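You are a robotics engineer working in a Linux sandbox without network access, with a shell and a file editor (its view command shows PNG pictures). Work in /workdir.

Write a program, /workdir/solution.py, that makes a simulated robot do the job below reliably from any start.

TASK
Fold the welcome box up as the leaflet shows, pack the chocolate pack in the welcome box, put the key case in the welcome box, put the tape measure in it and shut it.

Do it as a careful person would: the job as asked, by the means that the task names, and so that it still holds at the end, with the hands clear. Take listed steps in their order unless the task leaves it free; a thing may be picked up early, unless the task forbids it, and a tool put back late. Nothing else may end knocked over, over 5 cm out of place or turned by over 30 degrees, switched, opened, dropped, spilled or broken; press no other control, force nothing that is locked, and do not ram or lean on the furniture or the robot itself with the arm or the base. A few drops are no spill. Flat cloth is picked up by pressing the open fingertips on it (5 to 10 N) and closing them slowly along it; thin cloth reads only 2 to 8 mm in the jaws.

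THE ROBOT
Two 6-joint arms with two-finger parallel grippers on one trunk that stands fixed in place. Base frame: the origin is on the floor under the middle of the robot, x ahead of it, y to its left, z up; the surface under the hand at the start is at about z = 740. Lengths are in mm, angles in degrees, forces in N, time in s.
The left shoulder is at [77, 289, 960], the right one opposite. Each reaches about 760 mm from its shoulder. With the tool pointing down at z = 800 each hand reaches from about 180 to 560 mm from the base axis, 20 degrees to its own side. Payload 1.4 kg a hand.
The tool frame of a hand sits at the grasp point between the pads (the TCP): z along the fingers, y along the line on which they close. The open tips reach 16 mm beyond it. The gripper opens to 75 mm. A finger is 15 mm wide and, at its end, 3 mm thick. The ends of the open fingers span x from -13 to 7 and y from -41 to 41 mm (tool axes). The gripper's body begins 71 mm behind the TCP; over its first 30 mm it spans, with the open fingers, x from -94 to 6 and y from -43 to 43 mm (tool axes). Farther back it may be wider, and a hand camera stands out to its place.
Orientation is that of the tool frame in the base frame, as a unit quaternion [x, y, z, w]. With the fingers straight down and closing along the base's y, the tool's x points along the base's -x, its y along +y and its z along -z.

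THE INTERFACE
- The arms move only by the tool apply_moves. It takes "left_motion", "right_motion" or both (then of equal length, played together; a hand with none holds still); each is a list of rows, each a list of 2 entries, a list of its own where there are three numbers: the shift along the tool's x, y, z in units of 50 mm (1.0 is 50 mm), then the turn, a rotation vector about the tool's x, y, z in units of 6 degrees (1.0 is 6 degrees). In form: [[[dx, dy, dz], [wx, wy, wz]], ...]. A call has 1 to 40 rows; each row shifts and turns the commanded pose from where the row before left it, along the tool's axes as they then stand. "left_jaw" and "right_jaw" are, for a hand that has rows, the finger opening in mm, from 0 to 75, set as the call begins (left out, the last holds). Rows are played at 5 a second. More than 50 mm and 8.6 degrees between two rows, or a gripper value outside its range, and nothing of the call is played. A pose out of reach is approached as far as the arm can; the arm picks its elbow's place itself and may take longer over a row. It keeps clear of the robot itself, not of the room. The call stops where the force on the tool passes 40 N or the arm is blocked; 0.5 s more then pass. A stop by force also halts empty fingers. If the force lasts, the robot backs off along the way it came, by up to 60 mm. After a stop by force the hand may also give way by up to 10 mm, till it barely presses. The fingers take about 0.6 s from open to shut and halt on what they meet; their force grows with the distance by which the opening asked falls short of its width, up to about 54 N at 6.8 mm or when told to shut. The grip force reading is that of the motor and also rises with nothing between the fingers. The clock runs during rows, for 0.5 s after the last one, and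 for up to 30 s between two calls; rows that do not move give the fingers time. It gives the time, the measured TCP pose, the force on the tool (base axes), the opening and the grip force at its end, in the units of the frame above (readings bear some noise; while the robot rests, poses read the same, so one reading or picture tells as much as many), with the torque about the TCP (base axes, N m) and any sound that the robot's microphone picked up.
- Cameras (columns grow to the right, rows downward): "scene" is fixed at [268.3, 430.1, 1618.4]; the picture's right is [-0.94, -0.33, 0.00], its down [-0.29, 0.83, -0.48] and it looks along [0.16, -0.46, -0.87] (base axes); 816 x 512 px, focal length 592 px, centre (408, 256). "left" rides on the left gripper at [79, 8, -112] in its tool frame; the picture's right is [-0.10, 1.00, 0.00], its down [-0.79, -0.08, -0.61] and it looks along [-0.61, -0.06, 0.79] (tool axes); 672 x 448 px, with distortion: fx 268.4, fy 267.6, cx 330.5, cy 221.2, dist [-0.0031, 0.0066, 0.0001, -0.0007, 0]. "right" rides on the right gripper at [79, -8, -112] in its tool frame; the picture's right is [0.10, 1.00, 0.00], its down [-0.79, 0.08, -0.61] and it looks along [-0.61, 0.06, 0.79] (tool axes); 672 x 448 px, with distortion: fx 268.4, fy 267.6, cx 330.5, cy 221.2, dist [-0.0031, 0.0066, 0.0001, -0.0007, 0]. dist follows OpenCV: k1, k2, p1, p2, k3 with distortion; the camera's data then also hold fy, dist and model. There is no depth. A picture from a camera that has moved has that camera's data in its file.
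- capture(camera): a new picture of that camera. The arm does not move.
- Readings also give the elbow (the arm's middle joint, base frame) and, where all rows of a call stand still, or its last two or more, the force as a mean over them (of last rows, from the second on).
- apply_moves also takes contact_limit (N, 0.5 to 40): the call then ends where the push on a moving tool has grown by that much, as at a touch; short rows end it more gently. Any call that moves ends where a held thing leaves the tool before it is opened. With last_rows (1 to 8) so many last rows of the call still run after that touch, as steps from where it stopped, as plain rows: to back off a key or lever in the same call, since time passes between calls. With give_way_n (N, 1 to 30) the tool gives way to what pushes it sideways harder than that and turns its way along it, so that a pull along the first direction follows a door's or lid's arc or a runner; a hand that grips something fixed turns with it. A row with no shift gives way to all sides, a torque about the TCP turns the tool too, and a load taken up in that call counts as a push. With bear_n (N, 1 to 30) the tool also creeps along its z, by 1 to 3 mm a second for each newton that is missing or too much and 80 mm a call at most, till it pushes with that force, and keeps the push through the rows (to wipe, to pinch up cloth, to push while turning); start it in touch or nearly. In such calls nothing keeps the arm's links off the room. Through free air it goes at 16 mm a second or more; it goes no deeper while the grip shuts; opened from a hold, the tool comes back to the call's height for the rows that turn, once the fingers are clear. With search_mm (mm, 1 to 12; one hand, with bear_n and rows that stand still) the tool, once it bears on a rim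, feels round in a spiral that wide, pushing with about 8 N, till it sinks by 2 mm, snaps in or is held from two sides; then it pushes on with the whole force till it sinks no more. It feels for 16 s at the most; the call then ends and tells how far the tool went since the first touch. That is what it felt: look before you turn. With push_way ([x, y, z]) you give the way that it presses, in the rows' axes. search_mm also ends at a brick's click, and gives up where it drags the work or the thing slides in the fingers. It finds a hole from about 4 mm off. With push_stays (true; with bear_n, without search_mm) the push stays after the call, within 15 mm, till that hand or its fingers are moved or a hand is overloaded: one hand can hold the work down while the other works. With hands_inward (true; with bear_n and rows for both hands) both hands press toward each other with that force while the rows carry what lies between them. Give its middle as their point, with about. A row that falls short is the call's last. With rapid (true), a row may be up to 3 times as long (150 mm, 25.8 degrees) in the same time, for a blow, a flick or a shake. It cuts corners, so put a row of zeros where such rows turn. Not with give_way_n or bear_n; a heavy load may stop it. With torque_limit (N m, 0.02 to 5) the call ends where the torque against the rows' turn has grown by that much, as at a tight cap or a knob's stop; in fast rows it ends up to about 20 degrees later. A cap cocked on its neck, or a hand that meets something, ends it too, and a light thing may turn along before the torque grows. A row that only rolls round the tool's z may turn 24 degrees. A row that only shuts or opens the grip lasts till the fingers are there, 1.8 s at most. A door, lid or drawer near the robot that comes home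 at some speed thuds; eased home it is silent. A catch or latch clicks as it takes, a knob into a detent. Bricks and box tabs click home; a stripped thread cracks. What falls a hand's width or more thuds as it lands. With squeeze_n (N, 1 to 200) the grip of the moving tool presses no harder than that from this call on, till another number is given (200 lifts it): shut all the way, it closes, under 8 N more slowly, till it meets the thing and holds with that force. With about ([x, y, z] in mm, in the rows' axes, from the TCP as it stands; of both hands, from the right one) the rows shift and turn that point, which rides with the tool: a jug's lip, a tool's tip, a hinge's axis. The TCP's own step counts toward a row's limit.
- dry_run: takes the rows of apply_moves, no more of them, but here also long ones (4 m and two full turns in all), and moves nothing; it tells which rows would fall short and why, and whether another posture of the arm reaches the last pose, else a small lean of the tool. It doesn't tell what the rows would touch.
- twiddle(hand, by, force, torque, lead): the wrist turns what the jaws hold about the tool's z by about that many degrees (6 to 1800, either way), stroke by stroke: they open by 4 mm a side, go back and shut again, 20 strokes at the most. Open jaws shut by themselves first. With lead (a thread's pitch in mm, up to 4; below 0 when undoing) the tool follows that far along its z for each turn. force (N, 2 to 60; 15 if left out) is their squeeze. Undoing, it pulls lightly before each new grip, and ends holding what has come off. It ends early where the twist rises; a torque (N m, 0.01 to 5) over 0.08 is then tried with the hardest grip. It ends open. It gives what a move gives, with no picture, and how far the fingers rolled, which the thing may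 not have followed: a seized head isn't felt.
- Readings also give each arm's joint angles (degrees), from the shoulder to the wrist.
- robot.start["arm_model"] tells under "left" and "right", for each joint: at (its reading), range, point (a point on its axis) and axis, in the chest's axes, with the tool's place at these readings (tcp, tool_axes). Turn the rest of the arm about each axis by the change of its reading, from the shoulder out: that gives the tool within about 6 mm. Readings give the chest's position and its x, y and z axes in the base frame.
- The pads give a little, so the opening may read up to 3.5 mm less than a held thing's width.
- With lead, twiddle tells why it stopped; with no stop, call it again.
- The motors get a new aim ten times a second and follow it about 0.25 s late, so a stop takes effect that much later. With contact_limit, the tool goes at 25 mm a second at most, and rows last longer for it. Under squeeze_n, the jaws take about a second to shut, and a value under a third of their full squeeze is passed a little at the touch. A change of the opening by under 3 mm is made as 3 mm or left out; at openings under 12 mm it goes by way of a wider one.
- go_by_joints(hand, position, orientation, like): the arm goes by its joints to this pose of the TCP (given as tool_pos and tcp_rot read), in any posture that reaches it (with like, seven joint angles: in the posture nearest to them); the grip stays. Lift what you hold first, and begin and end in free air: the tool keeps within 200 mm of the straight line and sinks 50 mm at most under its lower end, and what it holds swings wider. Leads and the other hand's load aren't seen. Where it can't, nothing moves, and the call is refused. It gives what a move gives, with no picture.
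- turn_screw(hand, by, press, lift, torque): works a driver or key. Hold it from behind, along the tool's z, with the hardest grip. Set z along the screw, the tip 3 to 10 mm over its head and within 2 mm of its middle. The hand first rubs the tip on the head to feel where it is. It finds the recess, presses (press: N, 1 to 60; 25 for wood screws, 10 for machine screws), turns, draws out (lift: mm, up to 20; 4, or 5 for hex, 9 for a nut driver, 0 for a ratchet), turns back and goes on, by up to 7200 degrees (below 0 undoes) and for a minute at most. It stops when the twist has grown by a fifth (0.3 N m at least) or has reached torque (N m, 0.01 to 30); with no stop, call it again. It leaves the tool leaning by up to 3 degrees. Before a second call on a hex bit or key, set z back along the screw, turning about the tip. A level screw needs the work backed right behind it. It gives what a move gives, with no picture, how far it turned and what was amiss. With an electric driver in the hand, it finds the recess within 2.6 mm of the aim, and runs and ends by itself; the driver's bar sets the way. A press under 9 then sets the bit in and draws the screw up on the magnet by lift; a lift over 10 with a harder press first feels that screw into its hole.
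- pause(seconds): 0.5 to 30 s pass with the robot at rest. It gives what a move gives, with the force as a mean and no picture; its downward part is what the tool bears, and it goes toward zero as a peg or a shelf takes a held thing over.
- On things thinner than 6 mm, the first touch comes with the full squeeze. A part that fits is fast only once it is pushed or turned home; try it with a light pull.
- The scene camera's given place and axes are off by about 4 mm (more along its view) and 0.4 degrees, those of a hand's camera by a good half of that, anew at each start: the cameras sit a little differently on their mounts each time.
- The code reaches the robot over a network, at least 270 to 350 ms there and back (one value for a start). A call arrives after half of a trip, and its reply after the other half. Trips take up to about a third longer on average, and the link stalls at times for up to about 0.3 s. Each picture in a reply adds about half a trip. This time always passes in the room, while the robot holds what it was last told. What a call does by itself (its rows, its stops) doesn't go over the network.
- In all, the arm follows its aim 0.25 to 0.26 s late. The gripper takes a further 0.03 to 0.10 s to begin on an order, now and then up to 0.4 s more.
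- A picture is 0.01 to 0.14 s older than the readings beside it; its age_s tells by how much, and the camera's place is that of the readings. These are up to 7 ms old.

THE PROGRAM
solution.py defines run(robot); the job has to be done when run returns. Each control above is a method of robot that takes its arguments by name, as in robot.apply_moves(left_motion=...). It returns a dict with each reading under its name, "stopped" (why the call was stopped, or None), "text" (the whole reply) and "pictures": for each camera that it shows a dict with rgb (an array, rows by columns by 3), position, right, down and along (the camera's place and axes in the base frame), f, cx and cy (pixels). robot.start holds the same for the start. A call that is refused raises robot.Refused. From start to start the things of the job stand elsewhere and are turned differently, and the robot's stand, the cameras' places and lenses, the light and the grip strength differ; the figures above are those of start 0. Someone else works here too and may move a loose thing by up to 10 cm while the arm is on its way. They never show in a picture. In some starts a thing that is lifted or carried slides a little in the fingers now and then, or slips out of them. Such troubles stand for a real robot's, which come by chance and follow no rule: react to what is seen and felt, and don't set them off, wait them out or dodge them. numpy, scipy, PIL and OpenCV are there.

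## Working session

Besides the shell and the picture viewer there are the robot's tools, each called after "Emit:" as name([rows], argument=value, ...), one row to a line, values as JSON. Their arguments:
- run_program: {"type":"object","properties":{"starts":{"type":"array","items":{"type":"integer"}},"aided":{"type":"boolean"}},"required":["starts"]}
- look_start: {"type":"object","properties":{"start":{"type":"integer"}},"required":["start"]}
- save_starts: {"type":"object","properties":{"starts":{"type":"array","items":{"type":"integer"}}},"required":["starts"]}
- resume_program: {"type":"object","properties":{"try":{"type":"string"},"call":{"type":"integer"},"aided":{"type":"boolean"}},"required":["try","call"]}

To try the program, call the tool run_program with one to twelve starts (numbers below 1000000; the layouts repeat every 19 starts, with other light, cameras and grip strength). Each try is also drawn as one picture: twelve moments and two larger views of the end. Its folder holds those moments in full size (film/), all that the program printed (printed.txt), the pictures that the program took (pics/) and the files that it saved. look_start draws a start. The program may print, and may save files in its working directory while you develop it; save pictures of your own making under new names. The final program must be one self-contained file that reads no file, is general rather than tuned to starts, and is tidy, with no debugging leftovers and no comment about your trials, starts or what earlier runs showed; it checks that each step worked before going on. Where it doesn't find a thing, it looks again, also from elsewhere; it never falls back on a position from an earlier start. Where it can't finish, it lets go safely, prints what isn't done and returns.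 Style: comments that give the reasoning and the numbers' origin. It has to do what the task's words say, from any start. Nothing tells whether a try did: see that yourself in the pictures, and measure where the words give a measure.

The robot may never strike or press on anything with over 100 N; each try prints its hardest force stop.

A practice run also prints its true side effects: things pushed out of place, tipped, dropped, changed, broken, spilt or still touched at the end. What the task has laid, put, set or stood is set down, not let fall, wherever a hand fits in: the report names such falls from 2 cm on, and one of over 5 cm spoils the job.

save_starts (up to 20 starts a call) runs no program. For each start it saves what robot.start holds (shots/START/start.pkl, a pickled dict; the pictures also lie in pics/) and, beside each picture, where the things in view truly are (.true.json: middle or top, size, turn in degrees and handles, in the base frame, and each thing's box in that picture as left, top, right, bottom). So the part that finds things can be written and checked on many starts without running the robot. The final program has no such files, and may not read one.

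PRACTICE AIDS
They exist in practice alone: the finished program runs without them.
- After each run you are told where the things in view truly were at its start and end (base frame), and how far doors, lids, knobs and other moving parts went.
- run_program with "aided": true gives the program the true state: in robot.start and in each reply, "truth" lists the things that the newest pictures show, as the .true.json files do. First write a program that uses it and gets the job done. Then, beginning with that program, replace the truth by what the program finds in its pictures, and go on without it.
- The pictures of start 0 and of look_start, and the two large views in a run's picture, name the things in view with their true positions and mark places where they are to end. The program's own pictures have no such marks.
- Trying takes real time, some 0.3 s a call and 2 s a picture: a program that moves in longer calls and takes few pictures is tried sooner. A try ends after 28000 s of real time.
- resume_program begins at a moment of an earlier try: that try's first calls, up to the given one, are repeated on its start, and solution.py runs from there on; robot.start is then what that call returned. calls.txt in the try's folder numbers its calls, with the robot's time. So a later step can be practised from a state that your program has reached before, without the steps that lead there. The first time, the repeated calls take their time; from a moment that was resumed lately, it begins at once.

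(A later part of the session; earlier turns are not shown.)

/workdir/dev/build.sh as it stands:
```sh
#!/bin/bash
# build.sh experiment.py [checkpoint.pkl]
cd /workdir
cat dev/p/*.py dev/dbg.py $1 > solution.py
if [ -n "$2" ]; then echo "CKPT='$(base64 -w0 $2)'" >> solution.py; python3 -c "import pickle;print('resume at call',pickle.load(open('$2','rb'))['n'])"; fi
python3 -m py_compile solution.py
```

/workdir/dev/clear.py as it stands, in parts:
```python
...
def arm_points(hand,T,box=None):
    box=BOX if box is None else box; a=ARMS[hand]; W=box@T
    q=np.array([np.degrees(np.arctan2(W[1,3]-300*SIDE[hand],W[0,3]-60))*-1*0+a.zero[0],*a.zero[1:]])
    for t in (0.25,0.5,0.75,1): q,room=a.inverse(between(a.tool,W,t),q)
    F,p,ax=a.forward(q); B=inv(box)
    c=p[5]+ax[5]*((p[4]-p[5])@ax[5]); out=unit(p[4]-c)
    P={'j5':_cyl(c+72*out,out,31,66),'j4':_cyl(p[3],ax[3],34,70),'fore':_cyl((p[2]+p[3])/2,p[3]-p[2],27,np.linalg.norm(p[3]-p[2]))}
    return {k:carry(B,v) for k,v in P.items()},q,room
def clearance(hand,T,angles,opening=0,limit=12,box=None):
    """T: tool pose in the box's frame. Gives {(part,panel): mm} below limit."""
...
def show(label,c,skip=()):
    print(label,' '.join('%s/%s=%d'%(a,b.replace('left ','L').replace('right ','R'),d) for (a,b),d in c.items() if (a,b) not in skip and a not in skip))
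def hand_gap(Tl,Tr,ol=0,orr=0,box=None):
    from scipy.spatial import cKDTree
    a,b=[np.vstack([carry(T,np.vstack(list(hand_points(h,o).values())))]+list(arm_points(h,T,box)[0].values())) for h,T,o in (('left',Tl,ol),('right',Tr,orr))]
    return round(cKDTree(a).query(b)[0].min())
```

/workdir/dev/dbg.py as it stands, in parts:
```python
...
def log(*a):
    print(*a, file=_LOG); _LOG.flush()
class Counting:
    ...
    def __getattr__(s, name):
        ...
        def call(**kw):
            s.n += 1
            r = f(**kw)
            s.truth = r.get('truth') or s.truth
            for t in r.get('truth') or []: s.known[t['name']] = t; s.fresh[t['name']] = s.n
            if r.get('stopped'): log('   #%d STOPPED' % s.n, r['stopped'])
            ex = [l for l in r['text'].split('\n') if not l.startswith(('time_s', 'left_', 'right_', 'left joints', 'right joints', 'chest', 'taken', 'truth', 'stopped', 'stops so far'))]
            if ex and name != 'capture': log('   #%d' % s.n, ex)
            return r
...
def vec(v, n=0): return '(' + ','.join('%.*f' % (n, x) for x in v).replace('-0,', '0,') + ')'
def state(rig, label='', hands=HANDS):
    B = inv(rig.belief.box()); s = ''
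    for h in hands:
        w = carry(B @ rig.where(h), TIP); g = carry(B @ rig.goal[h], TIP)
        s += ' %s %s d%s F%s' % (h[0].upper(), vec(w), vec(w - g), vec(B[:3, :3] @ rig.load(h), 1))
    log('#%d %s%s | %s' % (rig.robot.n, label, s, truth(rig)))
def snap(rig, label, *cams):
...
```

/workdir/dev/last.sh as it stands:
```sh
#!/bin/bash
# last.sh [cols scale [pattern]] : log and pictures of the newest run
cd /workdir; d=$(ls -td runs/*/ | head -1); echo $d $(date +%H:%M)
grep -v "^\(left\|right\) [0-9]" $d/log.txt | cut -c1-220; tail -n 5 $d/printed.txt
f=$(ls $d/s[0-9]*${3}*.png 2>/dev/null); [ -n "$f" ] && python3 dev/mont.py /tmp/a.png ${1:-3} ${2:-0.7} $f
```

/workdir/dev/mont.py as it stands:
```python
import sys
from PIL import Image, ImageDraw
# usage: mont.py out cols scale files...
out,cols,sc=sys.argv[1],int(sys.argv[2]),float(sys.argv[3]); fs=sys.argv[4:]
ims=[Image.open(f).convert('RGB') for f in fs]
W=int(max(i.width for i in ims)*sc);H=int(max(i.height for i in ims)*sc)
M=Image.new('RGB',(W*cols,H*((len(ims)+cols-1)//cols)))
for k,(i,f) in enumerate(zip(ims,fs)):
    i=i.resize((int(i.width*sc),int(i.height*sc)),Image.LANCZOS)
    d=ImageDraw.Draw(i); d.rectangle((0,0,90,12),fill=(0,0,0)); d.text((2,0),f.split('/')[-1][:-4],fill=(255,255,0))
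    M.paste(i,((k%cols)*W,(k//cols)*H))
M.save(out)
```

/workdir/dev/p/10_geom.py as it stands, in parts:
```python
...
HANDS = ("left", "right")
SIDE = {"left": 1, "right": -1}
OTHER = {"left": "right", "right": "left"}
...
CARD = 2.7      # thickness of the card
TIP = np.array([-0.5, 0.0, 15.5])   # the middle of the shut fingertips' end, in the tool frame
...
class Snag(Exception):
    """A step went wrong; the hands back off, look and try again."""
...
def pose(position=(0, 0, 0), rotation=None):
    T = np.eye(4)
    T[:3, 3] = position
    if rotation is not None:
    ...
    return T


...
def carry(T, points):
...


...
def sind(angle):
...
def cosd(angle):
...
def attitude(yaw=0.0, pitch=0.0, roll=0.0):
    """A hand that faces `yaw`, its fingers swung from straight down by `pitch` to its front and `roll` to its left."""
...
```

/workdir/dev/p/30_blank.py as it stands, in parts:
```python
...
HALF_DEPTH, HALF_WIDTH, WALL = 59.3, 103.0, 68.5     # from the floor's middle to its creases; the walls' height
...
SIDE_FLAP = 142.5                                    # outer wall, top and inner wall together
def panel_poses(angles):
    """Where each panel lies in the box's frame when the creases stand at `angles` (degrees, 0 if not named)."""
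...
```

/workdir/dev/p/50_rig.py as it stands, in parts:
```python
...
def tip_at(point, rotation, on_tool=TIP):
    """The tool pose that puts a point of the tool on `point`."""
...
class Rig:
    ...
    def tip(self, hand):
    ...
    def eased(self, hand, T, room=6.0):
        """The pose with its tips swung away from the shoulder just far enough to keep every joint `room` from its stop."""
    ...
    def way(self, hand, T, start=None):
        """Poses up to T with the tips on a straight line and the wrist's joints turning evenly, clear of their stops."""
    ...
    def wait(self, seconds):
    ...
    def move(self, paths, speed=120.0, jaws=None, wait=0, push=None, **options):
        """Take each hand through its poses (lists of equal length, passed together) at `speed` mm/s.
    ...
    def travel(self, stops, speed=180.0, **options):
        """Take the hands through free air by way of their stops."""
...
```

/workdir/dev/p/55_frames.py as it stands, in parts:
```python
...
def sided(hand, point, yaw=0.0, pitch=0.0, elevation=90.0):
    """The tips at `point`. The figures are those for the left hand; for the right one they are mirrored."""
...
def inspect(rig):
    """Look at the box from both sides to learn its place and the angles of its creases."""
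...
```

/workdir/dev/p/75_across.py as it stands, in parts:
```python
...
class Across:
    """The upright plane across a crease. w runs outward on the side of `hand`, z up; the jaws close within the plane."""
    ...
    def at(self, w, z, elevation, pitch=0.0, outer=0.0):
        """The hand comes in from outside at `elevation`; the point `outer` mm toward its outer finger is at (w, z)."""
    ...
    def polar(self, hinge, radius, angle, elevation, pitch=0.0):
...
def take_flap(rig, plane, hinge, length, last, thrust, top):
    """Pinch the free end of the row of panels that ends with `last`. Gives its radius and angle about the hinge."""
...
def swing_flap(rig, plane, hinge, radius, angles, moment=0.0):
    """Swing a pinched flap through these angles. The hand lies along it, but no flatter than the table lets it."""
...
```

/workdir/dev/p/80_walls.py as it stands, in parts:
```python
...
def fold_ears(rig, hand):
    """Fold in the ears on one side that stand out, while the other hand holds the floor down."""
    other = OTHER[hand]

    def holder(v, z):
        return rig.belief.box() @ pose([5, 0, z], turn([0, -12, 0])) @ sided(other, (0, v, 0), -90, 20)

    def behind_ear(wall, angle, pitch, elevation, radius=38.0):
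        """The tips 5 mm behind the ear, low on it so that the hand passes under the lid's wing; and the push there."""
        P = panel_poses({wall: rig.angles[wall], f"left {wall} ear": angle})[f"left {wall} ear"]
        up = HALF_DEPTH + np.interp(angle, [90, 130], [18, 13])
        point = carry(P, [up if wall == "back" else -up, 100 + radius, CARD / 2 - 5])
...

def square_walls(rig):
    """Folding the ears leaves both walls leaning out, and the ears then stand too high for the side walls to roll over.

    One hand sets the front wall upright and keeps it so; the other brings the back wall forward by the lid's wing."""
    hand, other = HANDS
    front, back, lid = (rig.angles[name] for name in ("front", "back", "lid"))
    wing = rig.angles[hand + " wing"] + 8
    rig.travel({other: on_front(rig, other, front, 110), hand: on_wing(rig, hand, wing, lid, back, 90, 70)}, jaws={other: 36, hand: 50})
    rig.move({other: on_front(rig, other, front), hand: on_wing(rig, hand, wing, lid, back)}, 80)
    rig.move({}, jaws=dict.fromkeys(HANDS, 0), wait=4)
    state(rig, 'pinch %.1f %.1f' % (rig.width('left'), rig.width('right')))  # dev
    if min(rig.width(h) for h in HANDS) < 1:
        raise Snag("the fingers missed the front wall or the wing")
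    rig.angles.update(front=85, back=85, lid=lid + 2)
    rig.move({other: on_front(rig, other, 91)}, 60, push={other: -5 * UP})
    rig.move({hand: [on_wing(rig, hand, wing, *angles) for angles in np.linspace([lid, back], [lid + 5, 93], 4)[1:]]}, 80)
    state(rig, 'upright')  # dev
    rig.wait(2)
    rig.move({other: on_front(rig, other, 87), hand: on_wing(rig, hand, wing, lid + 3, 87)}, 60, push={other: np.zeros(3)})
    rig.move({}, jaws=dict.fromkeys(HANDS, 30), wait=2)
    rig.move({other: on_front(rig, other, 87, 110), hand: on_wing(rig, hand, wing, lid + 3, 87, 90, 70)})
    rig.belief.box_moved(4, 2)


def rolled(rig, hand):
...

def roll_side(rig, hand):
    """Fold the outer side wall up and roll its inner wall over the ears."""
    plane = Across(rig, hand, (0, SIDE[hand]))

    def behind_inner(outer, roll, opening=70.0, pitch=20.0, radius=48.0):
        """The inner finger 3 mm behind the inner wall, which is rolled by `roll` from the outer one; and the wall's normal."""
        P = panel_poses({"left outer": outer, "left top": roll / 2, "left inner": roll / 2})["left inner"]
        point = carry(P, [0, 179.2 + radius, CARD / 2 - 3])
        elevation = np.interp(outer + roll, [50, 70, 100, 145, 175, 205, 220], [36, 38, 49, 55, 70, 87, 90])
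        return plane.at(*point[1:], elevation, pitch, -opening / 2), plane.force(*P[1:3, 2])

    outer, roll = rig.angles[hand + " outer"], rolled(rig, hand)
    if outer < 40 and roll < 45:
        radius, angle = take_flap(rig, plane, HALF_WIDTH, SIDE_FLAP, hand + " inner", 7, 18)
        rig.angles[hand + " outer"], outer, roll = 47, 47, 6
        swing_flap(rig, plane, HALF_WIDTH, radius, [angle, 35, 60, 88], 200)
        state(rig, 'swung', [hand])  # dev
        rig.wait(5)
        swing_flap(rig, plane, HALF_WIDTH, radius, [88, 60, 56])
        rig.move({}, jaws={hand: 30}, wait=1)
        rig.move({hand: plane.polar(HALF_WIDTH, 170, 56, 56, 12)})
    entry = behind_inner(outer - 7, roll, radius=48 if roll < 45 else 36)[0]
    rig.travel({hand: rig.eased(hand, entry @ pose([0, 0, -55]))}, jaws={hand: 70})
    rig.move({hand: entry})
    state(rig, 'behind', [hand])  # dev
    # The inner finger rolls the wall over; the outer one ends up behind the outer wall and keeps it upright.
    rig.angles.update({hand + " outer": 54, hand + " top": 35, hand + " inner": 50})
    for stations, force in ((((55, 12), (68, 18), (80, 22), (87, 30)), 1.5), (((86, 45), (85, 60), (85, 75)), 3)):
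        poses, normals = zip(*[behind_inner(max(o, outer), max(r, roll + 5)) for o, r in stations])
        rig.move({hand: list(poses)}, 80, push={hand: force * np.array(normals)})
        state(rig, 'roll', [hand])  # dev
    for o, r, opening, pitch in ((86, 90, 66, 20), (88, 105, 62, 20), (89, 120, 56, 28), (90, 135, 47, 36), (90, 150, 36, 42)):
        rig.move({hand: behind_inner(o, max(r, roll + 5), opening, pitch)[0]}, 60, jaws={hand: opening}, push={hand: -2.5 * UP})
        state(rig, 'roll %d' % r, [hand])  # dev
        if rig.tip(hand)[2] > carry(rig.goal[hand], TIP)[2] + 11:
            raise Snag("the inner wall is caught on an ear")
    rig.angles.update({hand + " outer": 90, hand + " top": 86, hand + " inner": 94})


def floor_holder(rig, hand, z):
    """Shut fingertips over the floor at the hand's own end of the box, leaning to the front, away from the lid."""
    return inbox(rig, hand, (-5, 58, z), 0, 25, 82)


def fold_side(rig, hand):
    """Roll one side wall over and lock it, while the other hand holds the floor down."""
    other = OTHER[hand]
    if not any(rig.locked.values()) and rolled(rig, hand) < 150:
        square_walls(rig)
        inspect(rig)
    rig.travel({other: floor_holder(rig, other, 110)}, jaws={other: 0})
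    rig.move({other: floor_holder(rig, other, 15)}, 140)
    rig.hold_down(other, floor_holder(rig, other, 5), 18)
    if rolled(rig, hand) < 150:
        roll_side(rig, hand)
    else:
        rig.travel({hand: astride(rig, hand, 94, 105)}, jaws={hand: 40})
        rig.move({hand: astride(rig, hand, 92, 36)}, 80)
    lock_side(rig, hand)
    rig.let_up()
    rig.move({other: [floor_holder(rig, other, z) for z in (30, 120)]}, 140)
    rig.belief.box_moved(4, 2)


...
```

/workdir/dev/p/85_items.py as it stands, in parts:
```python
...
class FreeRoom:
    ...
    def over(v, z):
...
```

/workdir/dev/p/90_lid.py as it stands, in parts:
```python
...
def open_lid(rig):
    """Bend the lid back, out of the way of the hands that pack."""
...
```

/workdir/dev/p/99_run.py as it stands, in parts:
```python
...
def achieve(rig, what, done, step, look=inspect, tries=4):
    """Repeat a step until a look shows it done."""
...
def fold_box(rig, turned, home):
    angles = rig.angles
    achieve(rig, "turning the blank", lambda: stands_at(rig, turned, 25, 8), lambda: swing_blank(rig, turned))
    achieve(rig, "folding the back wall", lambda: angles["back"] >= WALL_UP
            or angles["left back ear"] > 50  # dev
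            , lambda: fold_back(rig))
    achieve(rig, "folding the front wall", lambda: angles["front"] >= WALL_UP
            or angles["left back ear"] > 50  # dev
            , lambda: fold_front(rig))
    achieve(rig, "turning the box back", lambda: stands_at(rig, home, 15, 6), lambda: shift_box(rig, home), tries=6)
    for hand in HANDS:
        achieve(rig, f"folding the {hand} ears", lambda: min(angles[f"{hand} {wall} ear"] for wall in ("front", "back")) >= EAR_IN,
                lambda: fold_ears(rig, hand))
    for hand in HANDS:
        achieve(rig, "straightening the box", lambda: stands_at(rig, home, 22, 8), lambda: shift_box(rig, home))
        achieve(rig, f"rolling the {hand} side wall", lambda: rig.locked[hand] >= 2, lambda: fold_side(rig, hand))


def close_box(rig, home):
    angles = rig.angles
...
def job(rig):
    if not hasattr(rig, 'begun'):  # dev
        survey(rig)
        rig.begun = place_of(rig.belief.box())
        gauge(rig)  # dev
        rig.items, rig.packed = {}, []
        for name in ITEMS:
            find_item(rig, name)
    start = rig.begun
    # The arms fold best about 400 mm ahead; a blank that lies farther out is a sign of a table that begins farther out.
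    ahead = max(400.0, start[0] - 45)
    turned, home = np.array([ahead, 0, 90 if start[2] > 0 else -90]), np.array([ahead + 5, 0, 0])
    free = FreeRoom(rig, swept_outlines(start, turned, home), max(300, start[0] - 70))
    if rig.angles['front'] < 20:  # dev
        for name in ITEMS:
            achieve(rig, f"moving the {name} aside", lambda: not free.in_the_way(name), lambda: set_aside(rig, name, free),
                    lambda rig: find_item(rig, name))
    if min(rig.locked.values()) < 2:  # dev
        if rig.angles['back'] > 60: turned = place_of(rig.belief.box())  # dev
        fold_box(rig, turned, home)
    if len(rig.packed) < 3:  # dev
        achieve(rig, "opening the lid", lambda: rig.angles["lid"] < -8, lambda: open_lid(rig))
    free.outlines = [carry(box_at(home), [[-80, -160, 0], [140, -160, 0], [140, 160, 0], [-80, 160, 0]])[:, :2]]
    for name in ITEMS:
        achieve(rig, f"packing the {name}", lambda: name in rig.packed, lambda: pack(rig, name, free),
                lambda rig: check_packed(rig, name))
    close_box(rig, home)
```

Emit:
resume_program(try="055_start2", call=65, aided=true)

```text
start 2: the program ran to its end; ended at 727 s after 252 calls; force stops 1, the hardest at 40 N; side effects: none; picture: runs/059_start2/film.png
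truly, at the start (base frame, mm): welcome box middle [370.0, 42.0, 741.0], turned -98.0 degrees; chocolate pack middle [313.0, -299.0, 748.0], turned 97.0 degrees; welcome box inside top [373.0, 42.0, 743.0], turned -98.0 degrees; key case middle [379.0, 376.0, 748.0], turned -167.0 degrees; tape measure middle [575.0, 325.0, 748.0], turned -155.0 degrees; welcome box left wall top middle [394.0, 216.0, 741.0], turned to 0.0 degrees (shut 90.0, open 0.0); welcome box left inner wall middle [399.0, 253.0, 741.0], turned to 0.0 degrees (shut 90.0, open 0.0); welcome box left outer wall middle [389.0, 179.0, 741.0], turned to -0.0 degrees (shut 90.0, open 0.0); welcome box left front ear middle [296.0, 180.0, 741.0], turned to -0.0 degrees (shut 90.0, open 0.0); welcome box left back ear middle [478.0, 155.0, 741.0], turned to 0.0 degrees (shut 90.0, open 0.0); welcome box right front ear middle [261.0, -70.0, 741.0], turned to -0.0 degrees (shut 90.0, open 0.0); welcome box right outer wall middle [350.0, -95.0, 741.0], turned to -0.0 degrees (shut 90.0, open 0.0); welcome box right wall top middle [345.0, -132.0, 741.0], turned to 0.0 degrees (shut 90.0, open 0.0); welcome box right inner wall middle [340.0, -169.0, 741.0], turned to 0.0 degrees (shut 90.0, open 0.0); welcome box front wall middle [277.0, 55.0, 741.0], turned to 0.0 degrees (shut 90.0, open 0.0); welcome box left lid wing middle [570.0, 133.0, 741.0], turned to 0.0 degrees (shut 90.0, open 0.0)
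truly, at the end (base frame, mm): welcome box middle [402.0, -28.0, 741.0], turned -89.0 degrees; chocolate pack middle [298.0, -421.0, 748.0], turned 2.0 degrees; welcome box inside top [406.0, -28.0, 743.0], turned -89.0 degrees; key case middle [379.0, 376.0, 748.0], turned -167.0 degrees; welcome box left wall top middle [400.0, 117.0, 799.0], turned to 55.5 degrees (shut 90.0, open 0.0); welcome box right lid wing middle [474.0, -145.0, 868.0], turned to -0.0 degrees (shut 90.0, open 0.0); welcome box left lid wing middle [458.0, 87.0, 869.0], turned to 30.6 degrees (shut 90.0, open 0.0); welcome box left inner wall middle [400.0, 85.0, 816.0], turned to 48.8 degrees (shut 90.0, open 0.0); welcome box right inner wall middle [404.0, -241.0, 742.0], turned to -0.0 degrees (shut 90.0, open 0.0); welcome box right wall top middle [404.0, -204.0, 742.0], turned to 0.0 degrees (shut 90.0, open 0.0); welcome box right front ear middle [368.0, -130.0, 776.0], turned to 86.8 degrees (shut 90.0, open 0.0); welcome box left outer wall middle [400.0, 97.0, 769.0], turned to 51.3 degrees (shut 90.0, open 0.0); welcome box left front ear middle [366.0, 72.0, 776.0], turned to 88.1 degrees (shut 90.0, open 0.0); welcome box right outer wall middle [403.0, -166.0, 742.0], turned to 0.0 degrees (shut 90.0, open 0.0); welcome box right back ear middle [438.0, -130.0, 777.0], turned to 85.4 degrees (shut 90.0, open 0.0); welcome box left back ear middle [436.0, 73.0, 777.0], turned to 87.8 degrees (shut 90.0, open 0.0)
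truly, parts that move: welcome box left wall top turns from 90 (shut) to 0 (open) degrees: 0 at the start, 0 to 97.7 on the way, 55.5 at the end; welcome box left inner wall turns from 90 (shut) to 0 (open) degrees: 0 at the start, -4.6 to 92.1 on the way, 48.8 at the end; welcome box left outer wall turns from 90 (shut) to 0 (open) degrees: -0 at the start, -0 to 90.3 on the way, 51.3 at the end; welcome box left front ear turns from 90 (shut) to 0 (open) degrees: -0 at the start, -22.5 to 148.4 on the way, 88.1 at the end; welcome box left back ear turns from 90 (shut) to 0 (open) degrees: 0 at the start, -22.7 to 147.9 on the way, 87.8 at the end; welcome box right front ear turns from 90 (shut) to 0 (open) degrees: -0 at the start, -22.5 to 154.8 on the way, 86.8 at the end; welcome box right outer wall turns from 90 (shut) to 0 (open) degrees: -0 at the start, -0 to 0.5 on the way, 0 at the end; welcome box right wall top turns from 90 (shut) to 0 (open) degrees: 0 at the start, 0 to 0.1 on the way, 0 at the end
rolling the left side wall: stopped in row 2 (right hand): the force on the tool passed its limit at 40 N (the readings are from after the stop); the commanded pose is now the measured one; trying again
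rolling the left side wall: the inner wall is caught on an ear; trying again
rolling the left side wall: the inner wall is caught on an ear; trying again
rolling the left side wall: the inner wall is caught on an ear; trying again
gave up rolling the left side wall
```

```bash
cd /workdir; dev/last.sh
```

```text
runs/059_start2/ 02:22
>> folding the back wall
#76 thrust R (285,-1,3) d(-2,-1,0) F(-7.4,0.2,0.3) |  box 398,2,741 y-87 t0
#77 lifted R (251,-2,126) d(-5,-2,1) F(-6.1,0.6,-1.1) | B=11 lid=23 tuck=7 box 398,2,741 y-87 t0
#79 let go R (310,-1,128) d(1,-1,1) F(-0.5,0.4,-1.0) |  box 398,2,741 y-87 t0
#81 under R (272,-1,37) d(1,-1,1) F(-0.1,0.5,0.1) | lid=8 box 398,2,741 y-87 t0
#82 pinch 2.2 R (274,0,42) d(-6,0,8) F(1.5,-0.4,-1.0) | lid=12 tuck=19 box 398,2,741 y-87 t0
#83 swung L (-11,1,0) d(1,1,-3) F(-0.4,-0.4,-19.0) R (45,1,219) d(9,1,-4) F(-3.4,-0.1,3.6) | B=87 lid=13 tuck=-11 box 399,-1,741 y-86 t0
#89 behind L (-12,2,-0) d(0,2,-3) F(-0.6,-0.4,-19.5) R (109,-3,27) d(0,-3,2) F(-0.5,0.3,-0.3) | B=44 lid=9 box 399,-1,741 y-86 t0
#90 over L (-10,1,-0) d(1,1,-3) F(-0.0,-0.4,-19.1) R (14,-4,39) d(2,-4,14) F(-7.7,2.8,-12.9) | B=141 lid=-15 Lbe=-12 Rbe=-12 box 399,-1,741 y-86 t0
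#91 firmer L (-10,1,0) d(2,1,-3) F(0.6,-0.3,-18.9) R (12,-4,36) d(1,-4,12) F(-8.3,2.7,-15.2) | B=143 lid=-17 Lbe=-18 Rbe=-18 box 399,-1,741 y-86 t0
#92 held L (-10,1,0) d(2,1,-3) F(0.6,-0.3,-19.0) R (12,-4,35) d(0,-4,10) F(-7.5,2.3,-14.3) | B=145 lid=-19 Lbe=-23 Rbe=-23 box 399,-1,741 y-86 t0
#98 inspected | B=84 lid=-4 tuck=-2 Lbe=-10 Rbe=-10 box 399,-1,741 y-86 t0
>> folding the front wall
#103 tipped L (-149,-22,6) d(1,2,1) F(-1.4,-0.4,0.9) R (196,-2,180) d(-1,-2,1) F(-0.2,0.5,-0.4) | B=69 lid=-5 box 396,-6,755 y-86 t13
#107 let go L (-114,-25,5) d(0,-1,1) F(-0.2,-0.4,-0.3) R (123,1,267) d(-1,1,-1) F(0.3,0.1,0.9) | B=82 lid=-5 tuck=-2 box 398,-6,746 y-86 t4
#110 hold L (-115,-25,3) d(-1,-1,-1) F(-0.1,-0.3,0.4) R (17,-30,-2) d(1,-6,-3) F(0.7,0.1,-19.9) | F=8 B=82 lid=-5 Lbe=-8 Rbe=-8 box 398,-7,741 y-86 t0
#111 over L (-18,-24,31) d(-8,0,5) F(7.1,0.1,-8.0) R (16,-29,-2) d(0,-5,-3) F(-0.1,0.1,-20.5) | F=140 B=82 lid=-5 Lfe=-9 Lbe=-8 Rfe=-9 Rbe=-8 box 398,-7,741 y-86 t0
#112 firmer L (-16,-24,28) d(-6,0,2) F(8.1,0.4,-11.1) R (15,-29,-2) d(-1,-5,-3) F(-0.6,0.1,-20.0) | F=144 B=82 lid=-5 Lfe=-18 Lbe=-8 Rfe=-18 Rbe=-8 box 398,-7,741 y-86 t0
#113 held L (-15,-24,27) d(-6,0,2) F(7.2,0.4,-10.2) R (15,-29,-1) d(-1,-5,-2) F(-0.6,0.0,-20.3) | F=145 B=82 lid=-5 Lfe=-22 Lbe=-8 Rfe=-22 Rbe=-8 box 398,-7,741 y-86 t0
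#120 inspected | F=86 B=82 lid=-5 tuck=-2 Lfe=-10 Lbe=-8 Rfe=-10 Rbe=-8 box 398,-7,741 y-86 t0
>> turning the box back
#123 pinch 2.5 L (-63,30,49) d(0,0,-1) F(-0.0,-0.1,0.1) | F=86 B=81 lid=-5 tuck=-2 Lfe=-10 Lbe=-8 Rfe=-10 box 398,-5,742 y-86 t0
#129 inspected | Lfe=-10 Rfe=-10 Rbe=-8 box 403,5,741 y-18 t0
>> turning the box back
#132 pinch 2.5 L (-63,32,48) d(0,2,-2) F(-0.6,-0.1,1.7) | F=85 B=73 lid=-5 Lfe=-10 Lbe=-8 Rfe=-10 box 402,5,741 y-18 t0
#138 inspected | Lfe=-10 Rfe=-10 Rbe=-8 box 408,4,742 y0 t0
>> folding the left ears
#145 ear L (43,72,16) d(2,3,-4) F(1.5,-1.5,-0.5) | F=84 B=72 Lfe=-10 Lbe=148 Rfe=-10 Rbe=-8 box 408,4,741 y0 t0
#149 ear L (-38,74,14) d(-4,1,-3) F(-1.4,-2.2,-1.5) | F=79 B=72 Lfe=148 Lbe=88 Rfe=-10 Rbe=-8 box 408,2,741 y1 t0
#157 inspected | Lfe=88 Lbe=88 Rfe=-10 box 409,2,741 y1 t0
>> folding the right ears
#164 ear R (39,-71,17) d(-2,-2,-4) F(-0.2,-0.8,0.4) | F=79 B=74 Lfe=88 Lbe=88 Rfe=-10 Rbe=145 box 409,2,741 y1 t0
#168 ear R (-42,-73,17) d(-7,0,-2) F(-1.3,0.1,0.5) | F=77 B=74 Lfe=88 Lbe=88 Rfe=154 Rbe=86 box 409,4,741 y0 t0
#176 inspected | Lfe=88 Lbe=88 Rfe=92 box 410,4,741 y0 t0
>> rolling the left side wall
#179 pinch 2.2 2.5 L (90,113,109) d(-2,0,-1) F(0.6,-1.0,-1.9) R (-74,-51,49) d(-3,1,-1) F(-2.1,-4.7,4.9) | F=76 B=68 Lbe=88 Lw=24 Rfe=92 Rbe=86 box 406,2,742 y0 t0
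#181 upright L (47,113,113) d(-4,1,-2) F(2.8,-2.7,-3.3) R (-61,-51,50) d(-3,1,-2) F(0.1,-1.4,-3.2) | F=91 B=89 lid=2 Lfe=88 Lbe=88 Lw=24 Rfe=92 Rbe=86 box 406,2,742 y0 t0
#188 inspected | Lfe=88 Lw=11 Rfe=92 Rbe=86 box 406,0,742 y0 t0
#196 thrust L (2,225,2) d(2,-4,-0) F(0.2,-6.2,0.1) | F=86 B=84 Lfe=88 Lbe=88 Rfe=92 Rbe=86 box 406,0,741 y0 t0
#197 lifted L (2,211,54) d(2,-10,5) F(0.0,-5.6,-1.1) | F=86 B=84 Lfe=88 Lbe=88 Lo=2 Lt=21 Li=16 Rfe=92 Rbe=86 box 406,0,741 y0 t0
#199 let go L (1,252,53) d(1,1,1) F(0.0,-0.6,-1.1) | F=86 B=84 lid=-2 Lt=7 Li=4 Rfe=92 Rbe=86 box 406,0,741 y0 t0
#201 under L (3,212,34) d(3,0,-2) F(-1.0,1.0,0.9) | F=86 B=84 Lfe=88 Lbe=88 Lo=2 Lt=9 Li=5 Rfe=92 Rbe=86 box 406,0,741 y0 t0
#202 pinch 2.2 L (4,216,35) d(4,-2,1) F(-0.7,1.7,0.5) | F=86 B=84 Lfe=88 Lbe=88 Lo=7 Lt=15 Li=11 Rfe=92 Rbe=86 box 406,0,741 y0 t0
#203 swung L (1,111,120) d(1,4,-1) F(0.1,-2.4,3.2) | F=86 B=84 Lfe=89 Lbe=89 Lo=86 Lt=1 Li=-4 Lw=11 Rfe=92 Rbe=86 box 405,1,742 y1 t0
#209 behind L (-1,217,53) d(-1,-1,-2) F(0.1,-0.2,-0.5) | F=86 B=84 Lfe=88 Lbe=88 Lo=47 Lt=7 Rfe=92 Rbe=86 box 406,1,741 y1 t0
#210 roll L (2,113,100) d(2,-1,0) F(0.3,-2.0,-2.0) | F=86 B=84 Lfe=90 Lbe=90 Lo=90 Lt=16 Li=7 Lw=11 Rfe=92 Rbe=86 box 406,1,741 y1 t0
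#211 roll L (3,89,80) d(3,-4,1) F(0.1,-0.9,-4.2) | F=86 B=84 Lfe=90 Lbe=90 Lo=90 Lt=49 Li=15 Lw=11 Rfe=92 Rbe=86 box 406,1,741 y1 t0
#212 roll 90 L (3,85,72) d(3,-2,1) F(0.5,-0.8,-5.4) | F=86 B=84 Lfe=90 Lbe=90 Lo=90 Lt=65 Li=15 Lw=11 Rfe=92 Rbe=86 box 406,1,741 y1 t0
#213 roll 105 L (2,93,63) d(2,9,1) F(0.4,-2.4,-6.9) | F=86 B=84 Lfe=88 Lbe=88 Lo=82 Lt=84 Li=22 Lw=19 Rfe=92 Rbe=86 box 406,1,741 y0 t0
#214 roll 120 L (3,84,54) d(3,1,1) F(-1.5,0.1,0.9) | F=86 B=84 Lfe=90 Lbe=90 Lo=90 Lt=90 Li=24 Lw=9 Rfe=92 Rbe=86 box 407,0,741 y-1 t0
#215 roll 135 L (3,82,44) d(3,-2,2) F(-1.7,0.3,1.5) | F=86 B=85 Lfe=89 Lbe=90 Lo=88 Lt=94 Li=36 Lw=9 Rfe=92 Rbe=86 box 407,0,741 y-1 t0
#216 roll 150 L (3,87,35) d(3,-1,2) F(-1.8,0.3,0.2) | F=86 B=86 Lfe=90 Lbe=93 Lo=90 Lt=96 Li=50 Rfe=92 Rbe=86 box 407,0,741 y-1 t0
   #218 STOPPED stopped in row 2 (right hand): the force on the tool passed its limit at 40 N (the readings are from after the stop); the commanded pose is now the measured one
SNAG stopped in row 2 (right hand): the force on the tool passed its limit at 40 N (the readings are from after the stop); the commanded pose is now the measured one
#227 inspected | Lfe=88 Lbe=88 Lo=51 Lt=56 Li=49 Lw=9 Rfe=90 box 403,-1,741 y4 t0
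>> rolling the left side wall
#230 pinch 2.0 2.5 L (69,111,116) d(1,-1,1) F(0.1,-0.1,-0.8) R (-64,-53,50) d(0,-1,-1) F(-0.1,0.3,-0.3) | F=85 lid=-1 Lfe=88 Lbe=88 Lo=51 Lt=55 Li=49 Lw=24 Rfe=90 Rbe=86 box 401,-1,742 y4 t0
#232 upright L (50,111,118) d(2,-1,4) F(0.4,-0.5,-1.2) R (-59,-54,49) d(-1,-2,-2) F(-0.1,0.4,-5.0) | F=92 lid=6 Lfe=88 Lbe=88 Lo=51 Lt=57 Li=49 Lw=24 Rfe=90 Rbe=86 box 401,-2,743 y4 t1
#239 inspected | Lfe=88 Lo=50 Lt=55 Li=49 Lw=11 Rfe=90 Rbe=86 box 400,-3,741 y4 t0
#245 behind L (2,153,58) d(2,0,-0) F(-0.3,0.1,0.0) | F=86 B=85 Lfe=88 Lbe=88 Lo=50 Lt=55 Li=49 Lw=11 Rfe=90 Rbe=86 box 400,-3,741 y4 t0
#246 roll L (1,96,62) d(1,7,3) F(0.5,-1.6,-5.3) | F=86 B=88 Lfe=88 Lbe=119 Lo=77 Lt=60 Li=52 Lw=12 Rfe=90 Rbe=86 box 400,-4,741 y4 t0
#247 roll L (2,97,61) d(2,6,1) F(-0.4,-0.3,-4.0) | F=86 B=89 Lfe=88 Lbe=120 Lo=78 Lt=60 Li=52 Lw=11 Rfe=90 Rbe=86 box 400,-4,741 y4 t0
#248 roll 90 L (1,95,62) d(1,7,2) F(0.6,-2.0,-6.2) | F=86 B=88 Lfe=88 Lbe=116 Lo=76 Lt=58 Li=55 Lw=15 Rfe=90 Rbe=86 box 401,-4,741 y4 t0
#249 roll 105 L (3,94,63) d(3,10,3) F(0.4,-2.6,-7.4) | F=86 B=88 Lfe=88 Lbe=114 Lo=76 Lt=56 Li=58 Lw=20 Rfe=90 Rbe=86 box 402,-4,741 y3 t0
#250 roll 120 L (4,87,64) d(4,4,11) F(-0.2,-1.2,-2.0) | F=86 B=90 Lfe=88 Lbe=121 Lo=79 Lt=51 Li=62 Lw=48 Rfe=90 Rbe=86 box 403,-5,741 y2 t0
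SNAG the inner wall is caught on an ear
#257 inspected | Lfe=88 Lbe=88 Lo=51 Lt=55 Li=49 Lw=22 Rfe=87 box 399,-8,741 y4 t0
>> rolling the left side wall
#260 pinch 2.0 2.5 L (61,109,118) d(2,-1,2) F(1.3,-1.5,-2.0) R (-62,-53,51) d(0,-1,-0) F(-0.1,1.0,-1.6) | F=85 lid=2 Lfe=88 Lbe=88 Lo=51 Lt=55 Li=49 Lw=30 Rfe=87 Rbe=86 box 398,-8,742 y4 t0
#262 upright L (44,110,119) d(5,0,6) F(2.4,-2.9,-3.4) R (-59,-53,49) d(0,-1,-2) F(-0.2,0.1,-4.8) | F=92 lid=13 Lfe=88 Lbe=88 Lo=50 Lt=58 Li=50 Lw=29 Rfe=87 Rbe=86 box 397,-7,744 y5 t2
#269 inspected | Lfe=88 Lbe=88 Lo=50 Lt=55 Li=49 Lw=22 Rfe=87 box 396,-9,741 y4 t0
#275 behind L (1,153,59) d(1,0,0) F(0.5,-1.1,-2.3) | F=86 B=85 Lfe=88 Lbe=88 Lo=50 Lt=55 Li=49 Lw=22 Rfe=87 Rbe=86 box 396,-9,741 y4 t0
#276 roll L (3,95,64) d(3,6,4) F(0.1,-1.3,-4.9) | F=86 B=86 Lfe=88 Lbe=113 Lo=75 Lt=60 Li=52 Lw=23 Rfe=87 Rbe=86 box 396,-10,741 y4 t0
#277 roll L (4,96,64) d(4,5,3) F(-0.0,-0.7,-4.8) | F=86 B=87 Lfe=88 Lbe=114 Lo=75 Lt=60 Li=52 Lw=23 Rfe=87 Rbe=86 box 396,-10,741 y4 t0
#278 roll 90 L (3,94,64) d(3,6,4) F(0.4,-1.9,-6.1) | F=86 B=86 Lfe=88 Lbe=111 Lo=74 Lt=59 Li=54 Lw=26 Rfe=87 Rbe=86 box 396,-10,741 y4 t0
#279 roll 105 L (2,93,65) d(2,9,5) F(0.4,-2.4,-7.2) | F=86 B=86 Lfe=88 Lbe=109 Lo=73 Lt=57 Li=56 Lw=33 Rfe=87 Rbe=86 box 397,-10,741 y4 t0
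#280 roll 120 L (3,86,65) d(3,3,12) F(0.4,-1.2,-3.8) | F=86 B=88 Lfe=88 Lbe=122 Lo=80 Lt=48 Li=65 Lw=56 Rfe=87 Rbe=86 box 397,-10,741 y4 t0
SNAG the inner wall is caught on an ear
#287 inspected | Lfe=88 Lo=51 Lt=56 Li=49 Lw=27 Rfe=87 Rbe=85 box 401,-20,741 y2 t0
>> rolling the left side wall
#290 pinch 2.0 2.5 L (61,108,118) d(3,-1,3) F(1.6,-1.8,-3.0) R (-64,-53,51) d(-2,-1,0) F(-0.5,0.1,-0.8) | F=85 lid=2 Lfe=88 Lbe=88 Lo=51 Lt=55 Li=49 Lw=35 Rfe=87 Rbe=85 box 398,-20,742 y2 t0
#292 upright L (41,109,119) d(2,0,6) F(2.6,-2.5,-3.0) R (-61,-54,50) d(-2,-2,-2) F(-0.2,0.1,-4.7) | F=92 lid=10 Lfe=88 Lbe=88 Lo=50 Lt=60 Li=52 Lw=35 Rfe=87 Rbe=85 box 397,-20,743 y3 t2
#299 inspected | Lfe=88 Lbe=88 Lo=50 Lt=56 Li=49 Lw=28 Rfe=87 Rbe=85 box 398,-22,741 y2 t0
#305 behind L (1,153,59) d(1,0,1) F(-0.5,0.7,1.0) | F=86 B=85 Lfe=88 Lbe=88 Lo=50 Lt=56 Li=49 Lw=28 Rfe=87 Rbe=85 box 398,-22,741 y2 t0
#306 roll L (3,96,64) d(3,6,5) F(0.3,-1.4,-5.0) | F=86 B=86 Lfe=88 Lbe=121 Lo=77 Lt=59 Li=52 Lw=28 Rfe=87 Rbe=85 box 398,-22,741 y2 t0
#307 roll L (4,96,64) d(4,5,4) F(-0.1,-0.6,-5.1) | F=86 B=86 Lfe=88 Lbe=122 Lo=78 Lt=59 Li=52 Lw=28 Rfe=87 Rbe=85 box 398,-22,741 y2 t0
#308 roll 90 L (3,94,64) d(3,5,4) F(0.0,-1.5,-5.7) | F=86 B=86 Lfe=88 Lbe=120 Lo=77 Lt=58 Li=53 Lw=32 Rfe=87 Rbe=85 box 398,-22,741 y2 t0
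#309 roll 105 L (2,93,65) d(2,8,6) F(0.5,-2.2,-6.8) | F=86 B=86 Lfe=88 Lbe=118 Lo=77 Lt=56 Li=55 Lw=38 Rfe=87 Rbe=85 box 398,-22,741 y2 t0
#310 roll 120 L (3,86,65) d(3,3,12) F(0.6,-1.2,-4.5) | F=86 B=88 Lfe=88 Lbe=129 Lo=81 Lt=50 Li=61 Lw=59 Rfe=87 Rbe=85 box 399,-22,741 y2 t0
SNAG the inner wall is caught on an ear
#317 inspected | Lfe=88 Lbe=88 Lo=51 Lt=56 Li=49 Lw=31 Rfe=87 Rbe=85 box 402,-28,741 y1 t0
GAVE UP GiveUp('rolling the left side wall')
end Lfe=88 Lbe=88 Lo=51 Lt=56 Li=49 Lw=31 Rfe=87 Rbe=85 box 402,-28,741 y1 t0 t 725.5
rolling the left side wall: stopped in row 2 (right hand): the force on the tool passed its limit at 40 N (the readings are from after the stop); the commanded pose is now the measured one; trying again
rolling the left side wall: the inner wall is caught on an ear; trying again
rolling the left side wall: the inner wall is caught on an ear; trying again
rolling the left side wall: the inner wall is caught on an ear; trying again
gave up rolling the left side wall
```

```bash
cd /workdir; cat > /tmp/c2.py <<'E'
import sys; sys.path.insert(0,'/workdir/dev')
from clear import *
def behind(outer, roll, opening, pitch, u, radius=48.):
    P = panel_poses({"left outer": outer, "left top": roll / 2, "left inner": roll / 2})["left inner"]
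    point = carry(P, [0, 179.2 + radius, CARD / 2 - 3])
    el = np.interp(outer + roll, [50, 70, 100, 145, 175, 205, 220], [36, 38, 49, 55, 70, 87, 90])
    return tip_at([u,*point[1:]], attitude(0,pitch,el-90), TIP+[0,-opening/2,0])
H=sided('right',(-5,58,5),0,25,82)
for u,ps in ((0,(20,20,20,20,20,28,36,42)),(-8,(26,28,30,32,34,36,40,44)),(0,(28,30,34,36,38,40,42,45))):
  print(u,ps)
  for (o,r,op),p in zip(((40,6,70),(80,22,70),(85,60,70),(86,90,66),(88,105,62),(89,120,56),(90,135,47),(90,150,36)),ps):
    ang={'back':86,'front':86,'lid':0,'left wing':11,'left outer':o,'left top':r/2,'left inner':r/2,**{f'{h} {w} ear':90 for h in HANDS for w in('front','back')}}
    T=behind(o,r,op,p,u); q,room=arm_points('left',T)[1:]
    show(f' {o},{r} gap {hand_gap(T,H,op,0)} room {room:.0f}',clearance('left',T,ang,op,20),skip=['tip',('finger','left inner'),('finger','left top'),('finger','left outer')])
for v,z in ((92,28),(98,26),(100,19)):
    T=sided('left',(28,v,z),0,45); print(hand_gap(T,H,28,0),arm_points('left',T)[1:])
E
python3 /tmp/c2.py; sed -n '214,220p' runs/059_start2/calls.txt | cut -c1-400
```

```text
0 (20, 20, 20, 20, 20, 28, 36, 42)
 40,6 gap 221 room 33 
 80,22 gap 135 room 46 
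 85,60 gap 93 room 48 plate/Lwing=17
 86,90 gap 74 room 56 plate/lid=10 plate/tuck=10 plate/Lwing=4
 88,105 gap 54 room 62 finger/Lfront ear=18 plate/lid=9 plate/tuck=12 plate/Lwing=0 j5/tuck=9
 89,120 gap 26 room 58 finger/Lfront ear=11 finger/Lback ear=18 plate/Lwing=16
 90,135 gap 19 room 51 finger/Lfront ear=6 finger/Lback ear=11
 90,150 gap 33 room 44 finger/front=16 finger/Lfront ear=5 finger/Lback ear=8 plate/front=19 plate/Louter=17 plate/Ltop=14 plate/Linner=15
-8 (26, 28, 30, 32, 34, 36, 40, 44)
 40,6 gap 220 room 34 
 80,22 gap 134 room 35 
 85,60 gap 93 room 36 
 86,90 gap 74 room 42 
 88,105 gap 55 room 46 finger/Lfront ear=15
 89,120 gap 31 room 48 finger/Lfront ear=10
 90,135 gap 32 room 45 finger/front=18 finger/Lfront ear=6 finger/Lback ear=17
 90,150 gap 42 room 41 finger/front=8 finger/Lfront ear=5 finger/Lback ear=16 plate/front=17 plate/Lfront ear=19 plate/Louter=17 plate/Ltop=17 plate/Linner=18
0 (28, 30, 34, 36, 38, 40, 42, 45)
 40,6 gap 220 room 35 
 80,22 gap 134 room 35 
 85,60 gap 93 room 34 
 86,90 gap 74 room 40 
 88,105 gap 55 room 44 finger/Lfront ear=15
 89,120 gap 35 room 46 finger/Lfront ear=10
 90,135 gap 32 room 45 finger/Lfront ear=6 finger/Lback ear=12
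 90,150 gap 40 room 41 finger/front=13 finger/Lfront ear=5 finger/Lback ear=9 plate/front=15 plate/Lfront ear=17 plate/Louter=14 plate/Ltop=12 plate/Linner=13
28 (array([ 37.60412253,  29.09580487, 129.15306691, -16.64145857,
       115.55814043,  28.57845934]), np.float64(45.84693308642923))
33 (array([ 36.79648215,  28.99430866, 130.23122102, -17.91688208,
       115.05495314,  27.87963492]), np.float64(44.768778980884406))
35 (array([ 36.52339798,  30.25136927, 130.70214622, -19.74408167,
       114.88407388,  27.6446476 ]), np.float64(44.29785377929778))
214 518.9 s apply_moves
215 520.4 s apply_moves
216 521.7 s apply_moves
217 523.6 s apply_moves
218 524.8 s apply_moves
219 525.8 s apply_moves
220 527.7 s apply_moves
```

```bash
cd /workdir; python3 - <<'E'
p='dev/p/80_walls.py'; s=open(p).read()
a=s.index("def roll_side(rig, hand):"); b=s.index("def floor_holder(")
s=s[:a]+'''def roll_side(rig, hand):
    """Fold the outer side wall up and roll its inner wall over the ears."""
    plane = Across(rig, hand, (0, SIDE[hand]), -4)

    def behind_inner(outer, roll, opening=70.0, off=3.0):
        """The inner finger just behind the inner wall, which is rolled by `roll` from the outer one; and the wall's normal.

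        The hand leans more and more to the front, to stay off the lid's wing and the other hand."""
        P = panel_poses({"left outer": outer, "left top": roll / 2, "left inner": roll / 2})["left inner"]
        point = carry(P, [0, 227, CARD / 2 - off])
        elevation = np.interp(outer + roll, [50, 70, 100, 145, 175, 205, 220], [36, 38, 49, 55, 73, 88, 90])
        pitch = np.interp(outer + roll, [50, 145, 210, 240], [22, 30, 37, 44])
        return plane.at(*point[1:], elevation, pitch, -opening / 2), plane.force(*P[1:3, 2])

    outer, roll = rig.angles[hand + " outer"], rolled(rig, hand)
    if outer < 35 and roll < 45:
        radius, angle = take_flap(rig, plane, HALF_WIDTH, SIDE_FLAP, hand + " inner", 7, 18)
        rig.angles[hand + " outer"], outer, roll = 47, 47, 6
        swing_flap(rig, plane, HALF_WIDTH, radius, [angle, 35, 60, 88], 200)
        state(rig, 'swung', [hand])  # dev
        rig.wait(5)
        swing_flap(rig, plane, HALF_WIDTH, radius, [88, 60, 56])
        rig.move({}, jaws={hand: 30}, wait=1)
        rig.move({hand: plane.polar(HALF_WIDTH, 170, 56, 56, 12)})
    rig.angles.update({hand + " outer": 52, hand + " top": 45, hand + " inner": 40})
    if roll < 45:
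        # The inner finger raises the flap and rolls it over.
        entry = behind_inner(outer - 7, roll)[0]
        rig.travel({hand: rig.eased(hand, entry @ pose([0, 0, -55]))}, jaws={hand: 70})
        rig.move({hand: entry})
        state(rig, 'behind', [hand])  # dev
        for stations, force in ((((55, 12), (68, 18), (80, 22), (87, 30)), 1.5), (((86, 45), (86, 60), (86, 75)), 3)):
            poses, normals = zip(*[behind_inner(max(o, outer), max(r, roll + 5)) for o, r in stations])
            rig.move({hand: list(poses)}, 80, push={hand: force * np.array(normals)})
            state(rig, 'roll', [hand])  # dev
    else:
        # A flap that has sprung back half rolled would only roll further, so the outer finger raises it.
        poses = [plane.at(HALF_WIDTH + 55 * cosd(a) + 3 * sind(a), 55 * sind(a), 34, 22, 35) for a in np.linspace(outer - 14, 90, 6)]
        rig.travel({hand: rig.eased(hand, poses[0] @ pose([0, 0, -55]))}, jaws={hand: 70})
        rig.move({hand: poses}, 80, push={hand: plane.force(-2.5, 0)})
        state(rig, 'raised', [hand])  # dev
    # The outer finger ends up behind the outer wall and keeps it upright.
    for roll, opening in ((90, 60), (105, 57), (120, 53), (135, 45), (150, 35)):
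        rig.move({hand: behind_inner(89, roll, opening)[0]}, 60, jaws={hand: opening}, push={hand: plane.force(-1, -2.5)})
        state(rig, 'roll %d' % roll, [hand])  # dev
        if rig.tip(hand)[2] > carry(rig.goal[hand], TIP)[2] + 12:
            raise Snag("the inner wall is caught on an ear")
    rig.angles.update({hand + " outer": 90, hand + " top": 86, hand + " inner": 94})


'''+s[b:]
s=s.replace('''def square_walls(rig):''','''def square_walls(rig, hand):''').replace('''    hand, other = HANDS
    front, back, lid = (rig''','''    other = OTHER[hand]
    front, back, lid = (rig''')
s=s.replace('''    if not any(rig.locked.values()) and rolled(rig, hand) < 150:
        square_walls(rig)
        inspect(rig)
''','''    if min(rig.angles["front"], rig.angles["back"]) < 82 and not any(rig.locked.values()):
        # The wing that is pinched stays a little bent, so it had better be the far one, unless this flap is in the way.
        square_walls(rig, other if rig.angles[hand + " outer"] < 20 else hand)
        inspect(rig)
''')
open(p,'w').write(s)
p='dev/p/99_run.py'; s=open(p).read()
s=s.replace('''lambda: fold_side(rig, hand))
''','''lambda: fold_side(rig, hand))
        # With one side locked the back wall stands firm, and the lid can be bent out of the hands' way.
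        achieve(rig, "opening the lid", lambda: angles["lid"] < -10, lambda: open_lid(rig))
''')
s=s.replace('''    if len(rig.packed) < 3:  # dev
        achieve(rig, "opening the lid", lambda: rig.angles["lid"] < -8, lambda: open_lid(rig))
''','')
open(p,'w').write(s)
p='dev/dbg.py'; s=open(p).read()
s=s.replace('''    log('#%d %s%s | %s' ''','''    if rig.holder: s += ' H%s' % vec(rig.force(rig.holder))
    log('#%d %s%s | %s' ''')
s=s.replace("log('   #%d STOPPED' % s.n, r['stopped'])","log('   #%d STOPPED' % s.n, r['stopped'], r['left_force'], r['right_force'])")
open(p,'w').write(s)
E
dev/build.sh dev/stub.py && python3 dev/dry.py 2 1 2>&1 | tail -20; dev/build.sh dev/stub.py runs/059_start2/ck_176.pkl
```

```text
2
  aside chocolate pack [ 313. -299.   97.] [ 300.  -428.     1.9]
1
  aside key case [566. 205.  32.] [492. 424. -14.]
tight joints: {}
resume at call 176
```

Emit:
resume_program(try="059_start2", call=176, aided=true)

```text
start 2: the program ran to its end; ended at 934 s after 228 calls; force stops 0; side effects: none; picture: runs/060_start2/film.png
truly, at the start (base frame, mm): welcome box middle [370.0, 42.0, 741.0], turned -98.0 degrees; chocolate pack middle [313.0, -299.0, 748.0], turned 97.0 degrees; welcome box inside top [373.0, 42.0, 743.0], turned -98.0 degrees; key case middle [379.0, 376.0, 748.0], turned -167.0 degrees; tape measure middle [575.0, 325.0, 748.0], turned -155.0 degrees; welcome box left wall top middle [394.0, 216.0, 741.0], turned to 0.0 degrees (shut 90.0, open 0.0); welcome box left inner wall middle [399.0, 253.0, 741.0], turned to 0.0 degrees (shut 90.0, open 0.0); welcome box left outer wall middle [389.0, 179.0, 741.0], turned to -0.0 degrees (shut 90.0, open 0.0); welcome box left front ear middle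 [296.0, 180.0, 741.0], turned to -0.0 degrees (shut 90.0, open 0.0); welcome box left back ear middle [478.0, 155.0, 741.0], turned to 0.0 degrees (shut 90.0, open 0.0); welcome box right front ear middle [261.0, -70.0, 741.0], turned to -0.0 degrees (shut 90.0, open 0.0); welcome box right outer wall middle [350.0, -95.0, 741.0], turned to -0.0 degrees (shut 90.0, open 0.0); welcome box right wall top middle [345.0, -132.0, 741.0], turned to 0.0 degrees (shut 90.0, open 0.0); welcome box right inner wall middle [340.0, -169.0, 741.0], turned to 0.0 degrees (shut 90.0, open 0.0); welcome box front wall middle [277.0, 55.0, 741.0], turned to 0.0 degrees (shut 90.0, open 0.0); welcome box left lid wing middle [570.0, 133.0, 741.0], turned to 0.0 degrees (shut 90.0, open 0.0)
truly, at the end (base frame, mm): welcome box right wall top middle [408.0, -95.0, 811.0], turned to 89.6 degrees (shut 90.0, open 0.0); welcome box left wall top middle [424.0, 105.0, 810.0], turned to 91.5 degrees (shut 90.0, open 0.0); welcome box right outer wall middle [408.0, -98.0, 776.0], turned to 89.6 degrees (shut 90.0, open 0.0); welcome box right lid wing middle [410.0, -87.0, 782.0], turned to 89.2 degrees (shut 90.0, open 0.0); welcome box right inner wall middle [408.0, -91.0, 777.0], turned to 89.8 degrees (shut 90.0, open 0.0); welcome box left outer wall middle [424.0, 109.0, 776.0], turned to 89.6 degrees (shut 90.0, open 0.0); welcome box left lid wing middle [425.0, 97.0, 782.0], turned to 89.2 degrees (shut 90.0, open 0.0); welcome box left inner wall middle [424.0, 101.0, 776.0], turned to 87.9 degrees (shut 90.0, open 0.0); welcome box lid middle [416.0, 5.0, 808.0], turned to 91.4 degrees (shut 90.0, open 0.0); welcome box front wall middle [357.0, 10.0, 776.0], turned to 89.4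 degrees (shut 90.0, open 0.0); welcome box tuck flap middle [360.0, 10.0, 775.0], turned to 88.2 degrees (shut 90.0, open 0.0); welcome box back wall middle [474.0, 1.0, 776.0], turned to 90.9 degrees (shut 90.0, open 0.0)
truly, parts that move: welcome box left wall top turns from 90 (shut) to 0 (open) degrees: 0 at the start, 0 to 98.2 on the way, 91.5 at the end; welcome box left inner wall turns from 90 (shut) to 0 (open) degrees: 0 at the start, -5.1 to 92.2 on the way, 87.9 at the end; welcome box left outer wall turns from 90 (shut) to 0 (open) degrees: -0 at the start, -0 to 90.4 on the way, 89.6 at the end; welcome box left front ear turns from 90 (shut) to 0 (open) degrees: -0 at the start, -22.5 to 148.4 on the way, 89.5 at the end; welcome box left back ear turns from 90 (shut) to 0 (open) degrees: 0 at the start, -22.7 to 147.9 on the way, 89.5 at the end; welcome box right front ear turns from 90 (shut) to 0 (open) degrees: -0 at the start, -22.5 to 154.8 on the way, 89.5 at the end; welcome box right outer wall turns from 90 (shut) to 0 (open) degrees: -0 at the start, -0 to 90.4 on the way, 89.6 at the end; welcome box right wall top turns from 90 (shut) to 0 (open) degrees: 0 at the start, 0 to 99.6 on the way, 89.6 at the end
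```

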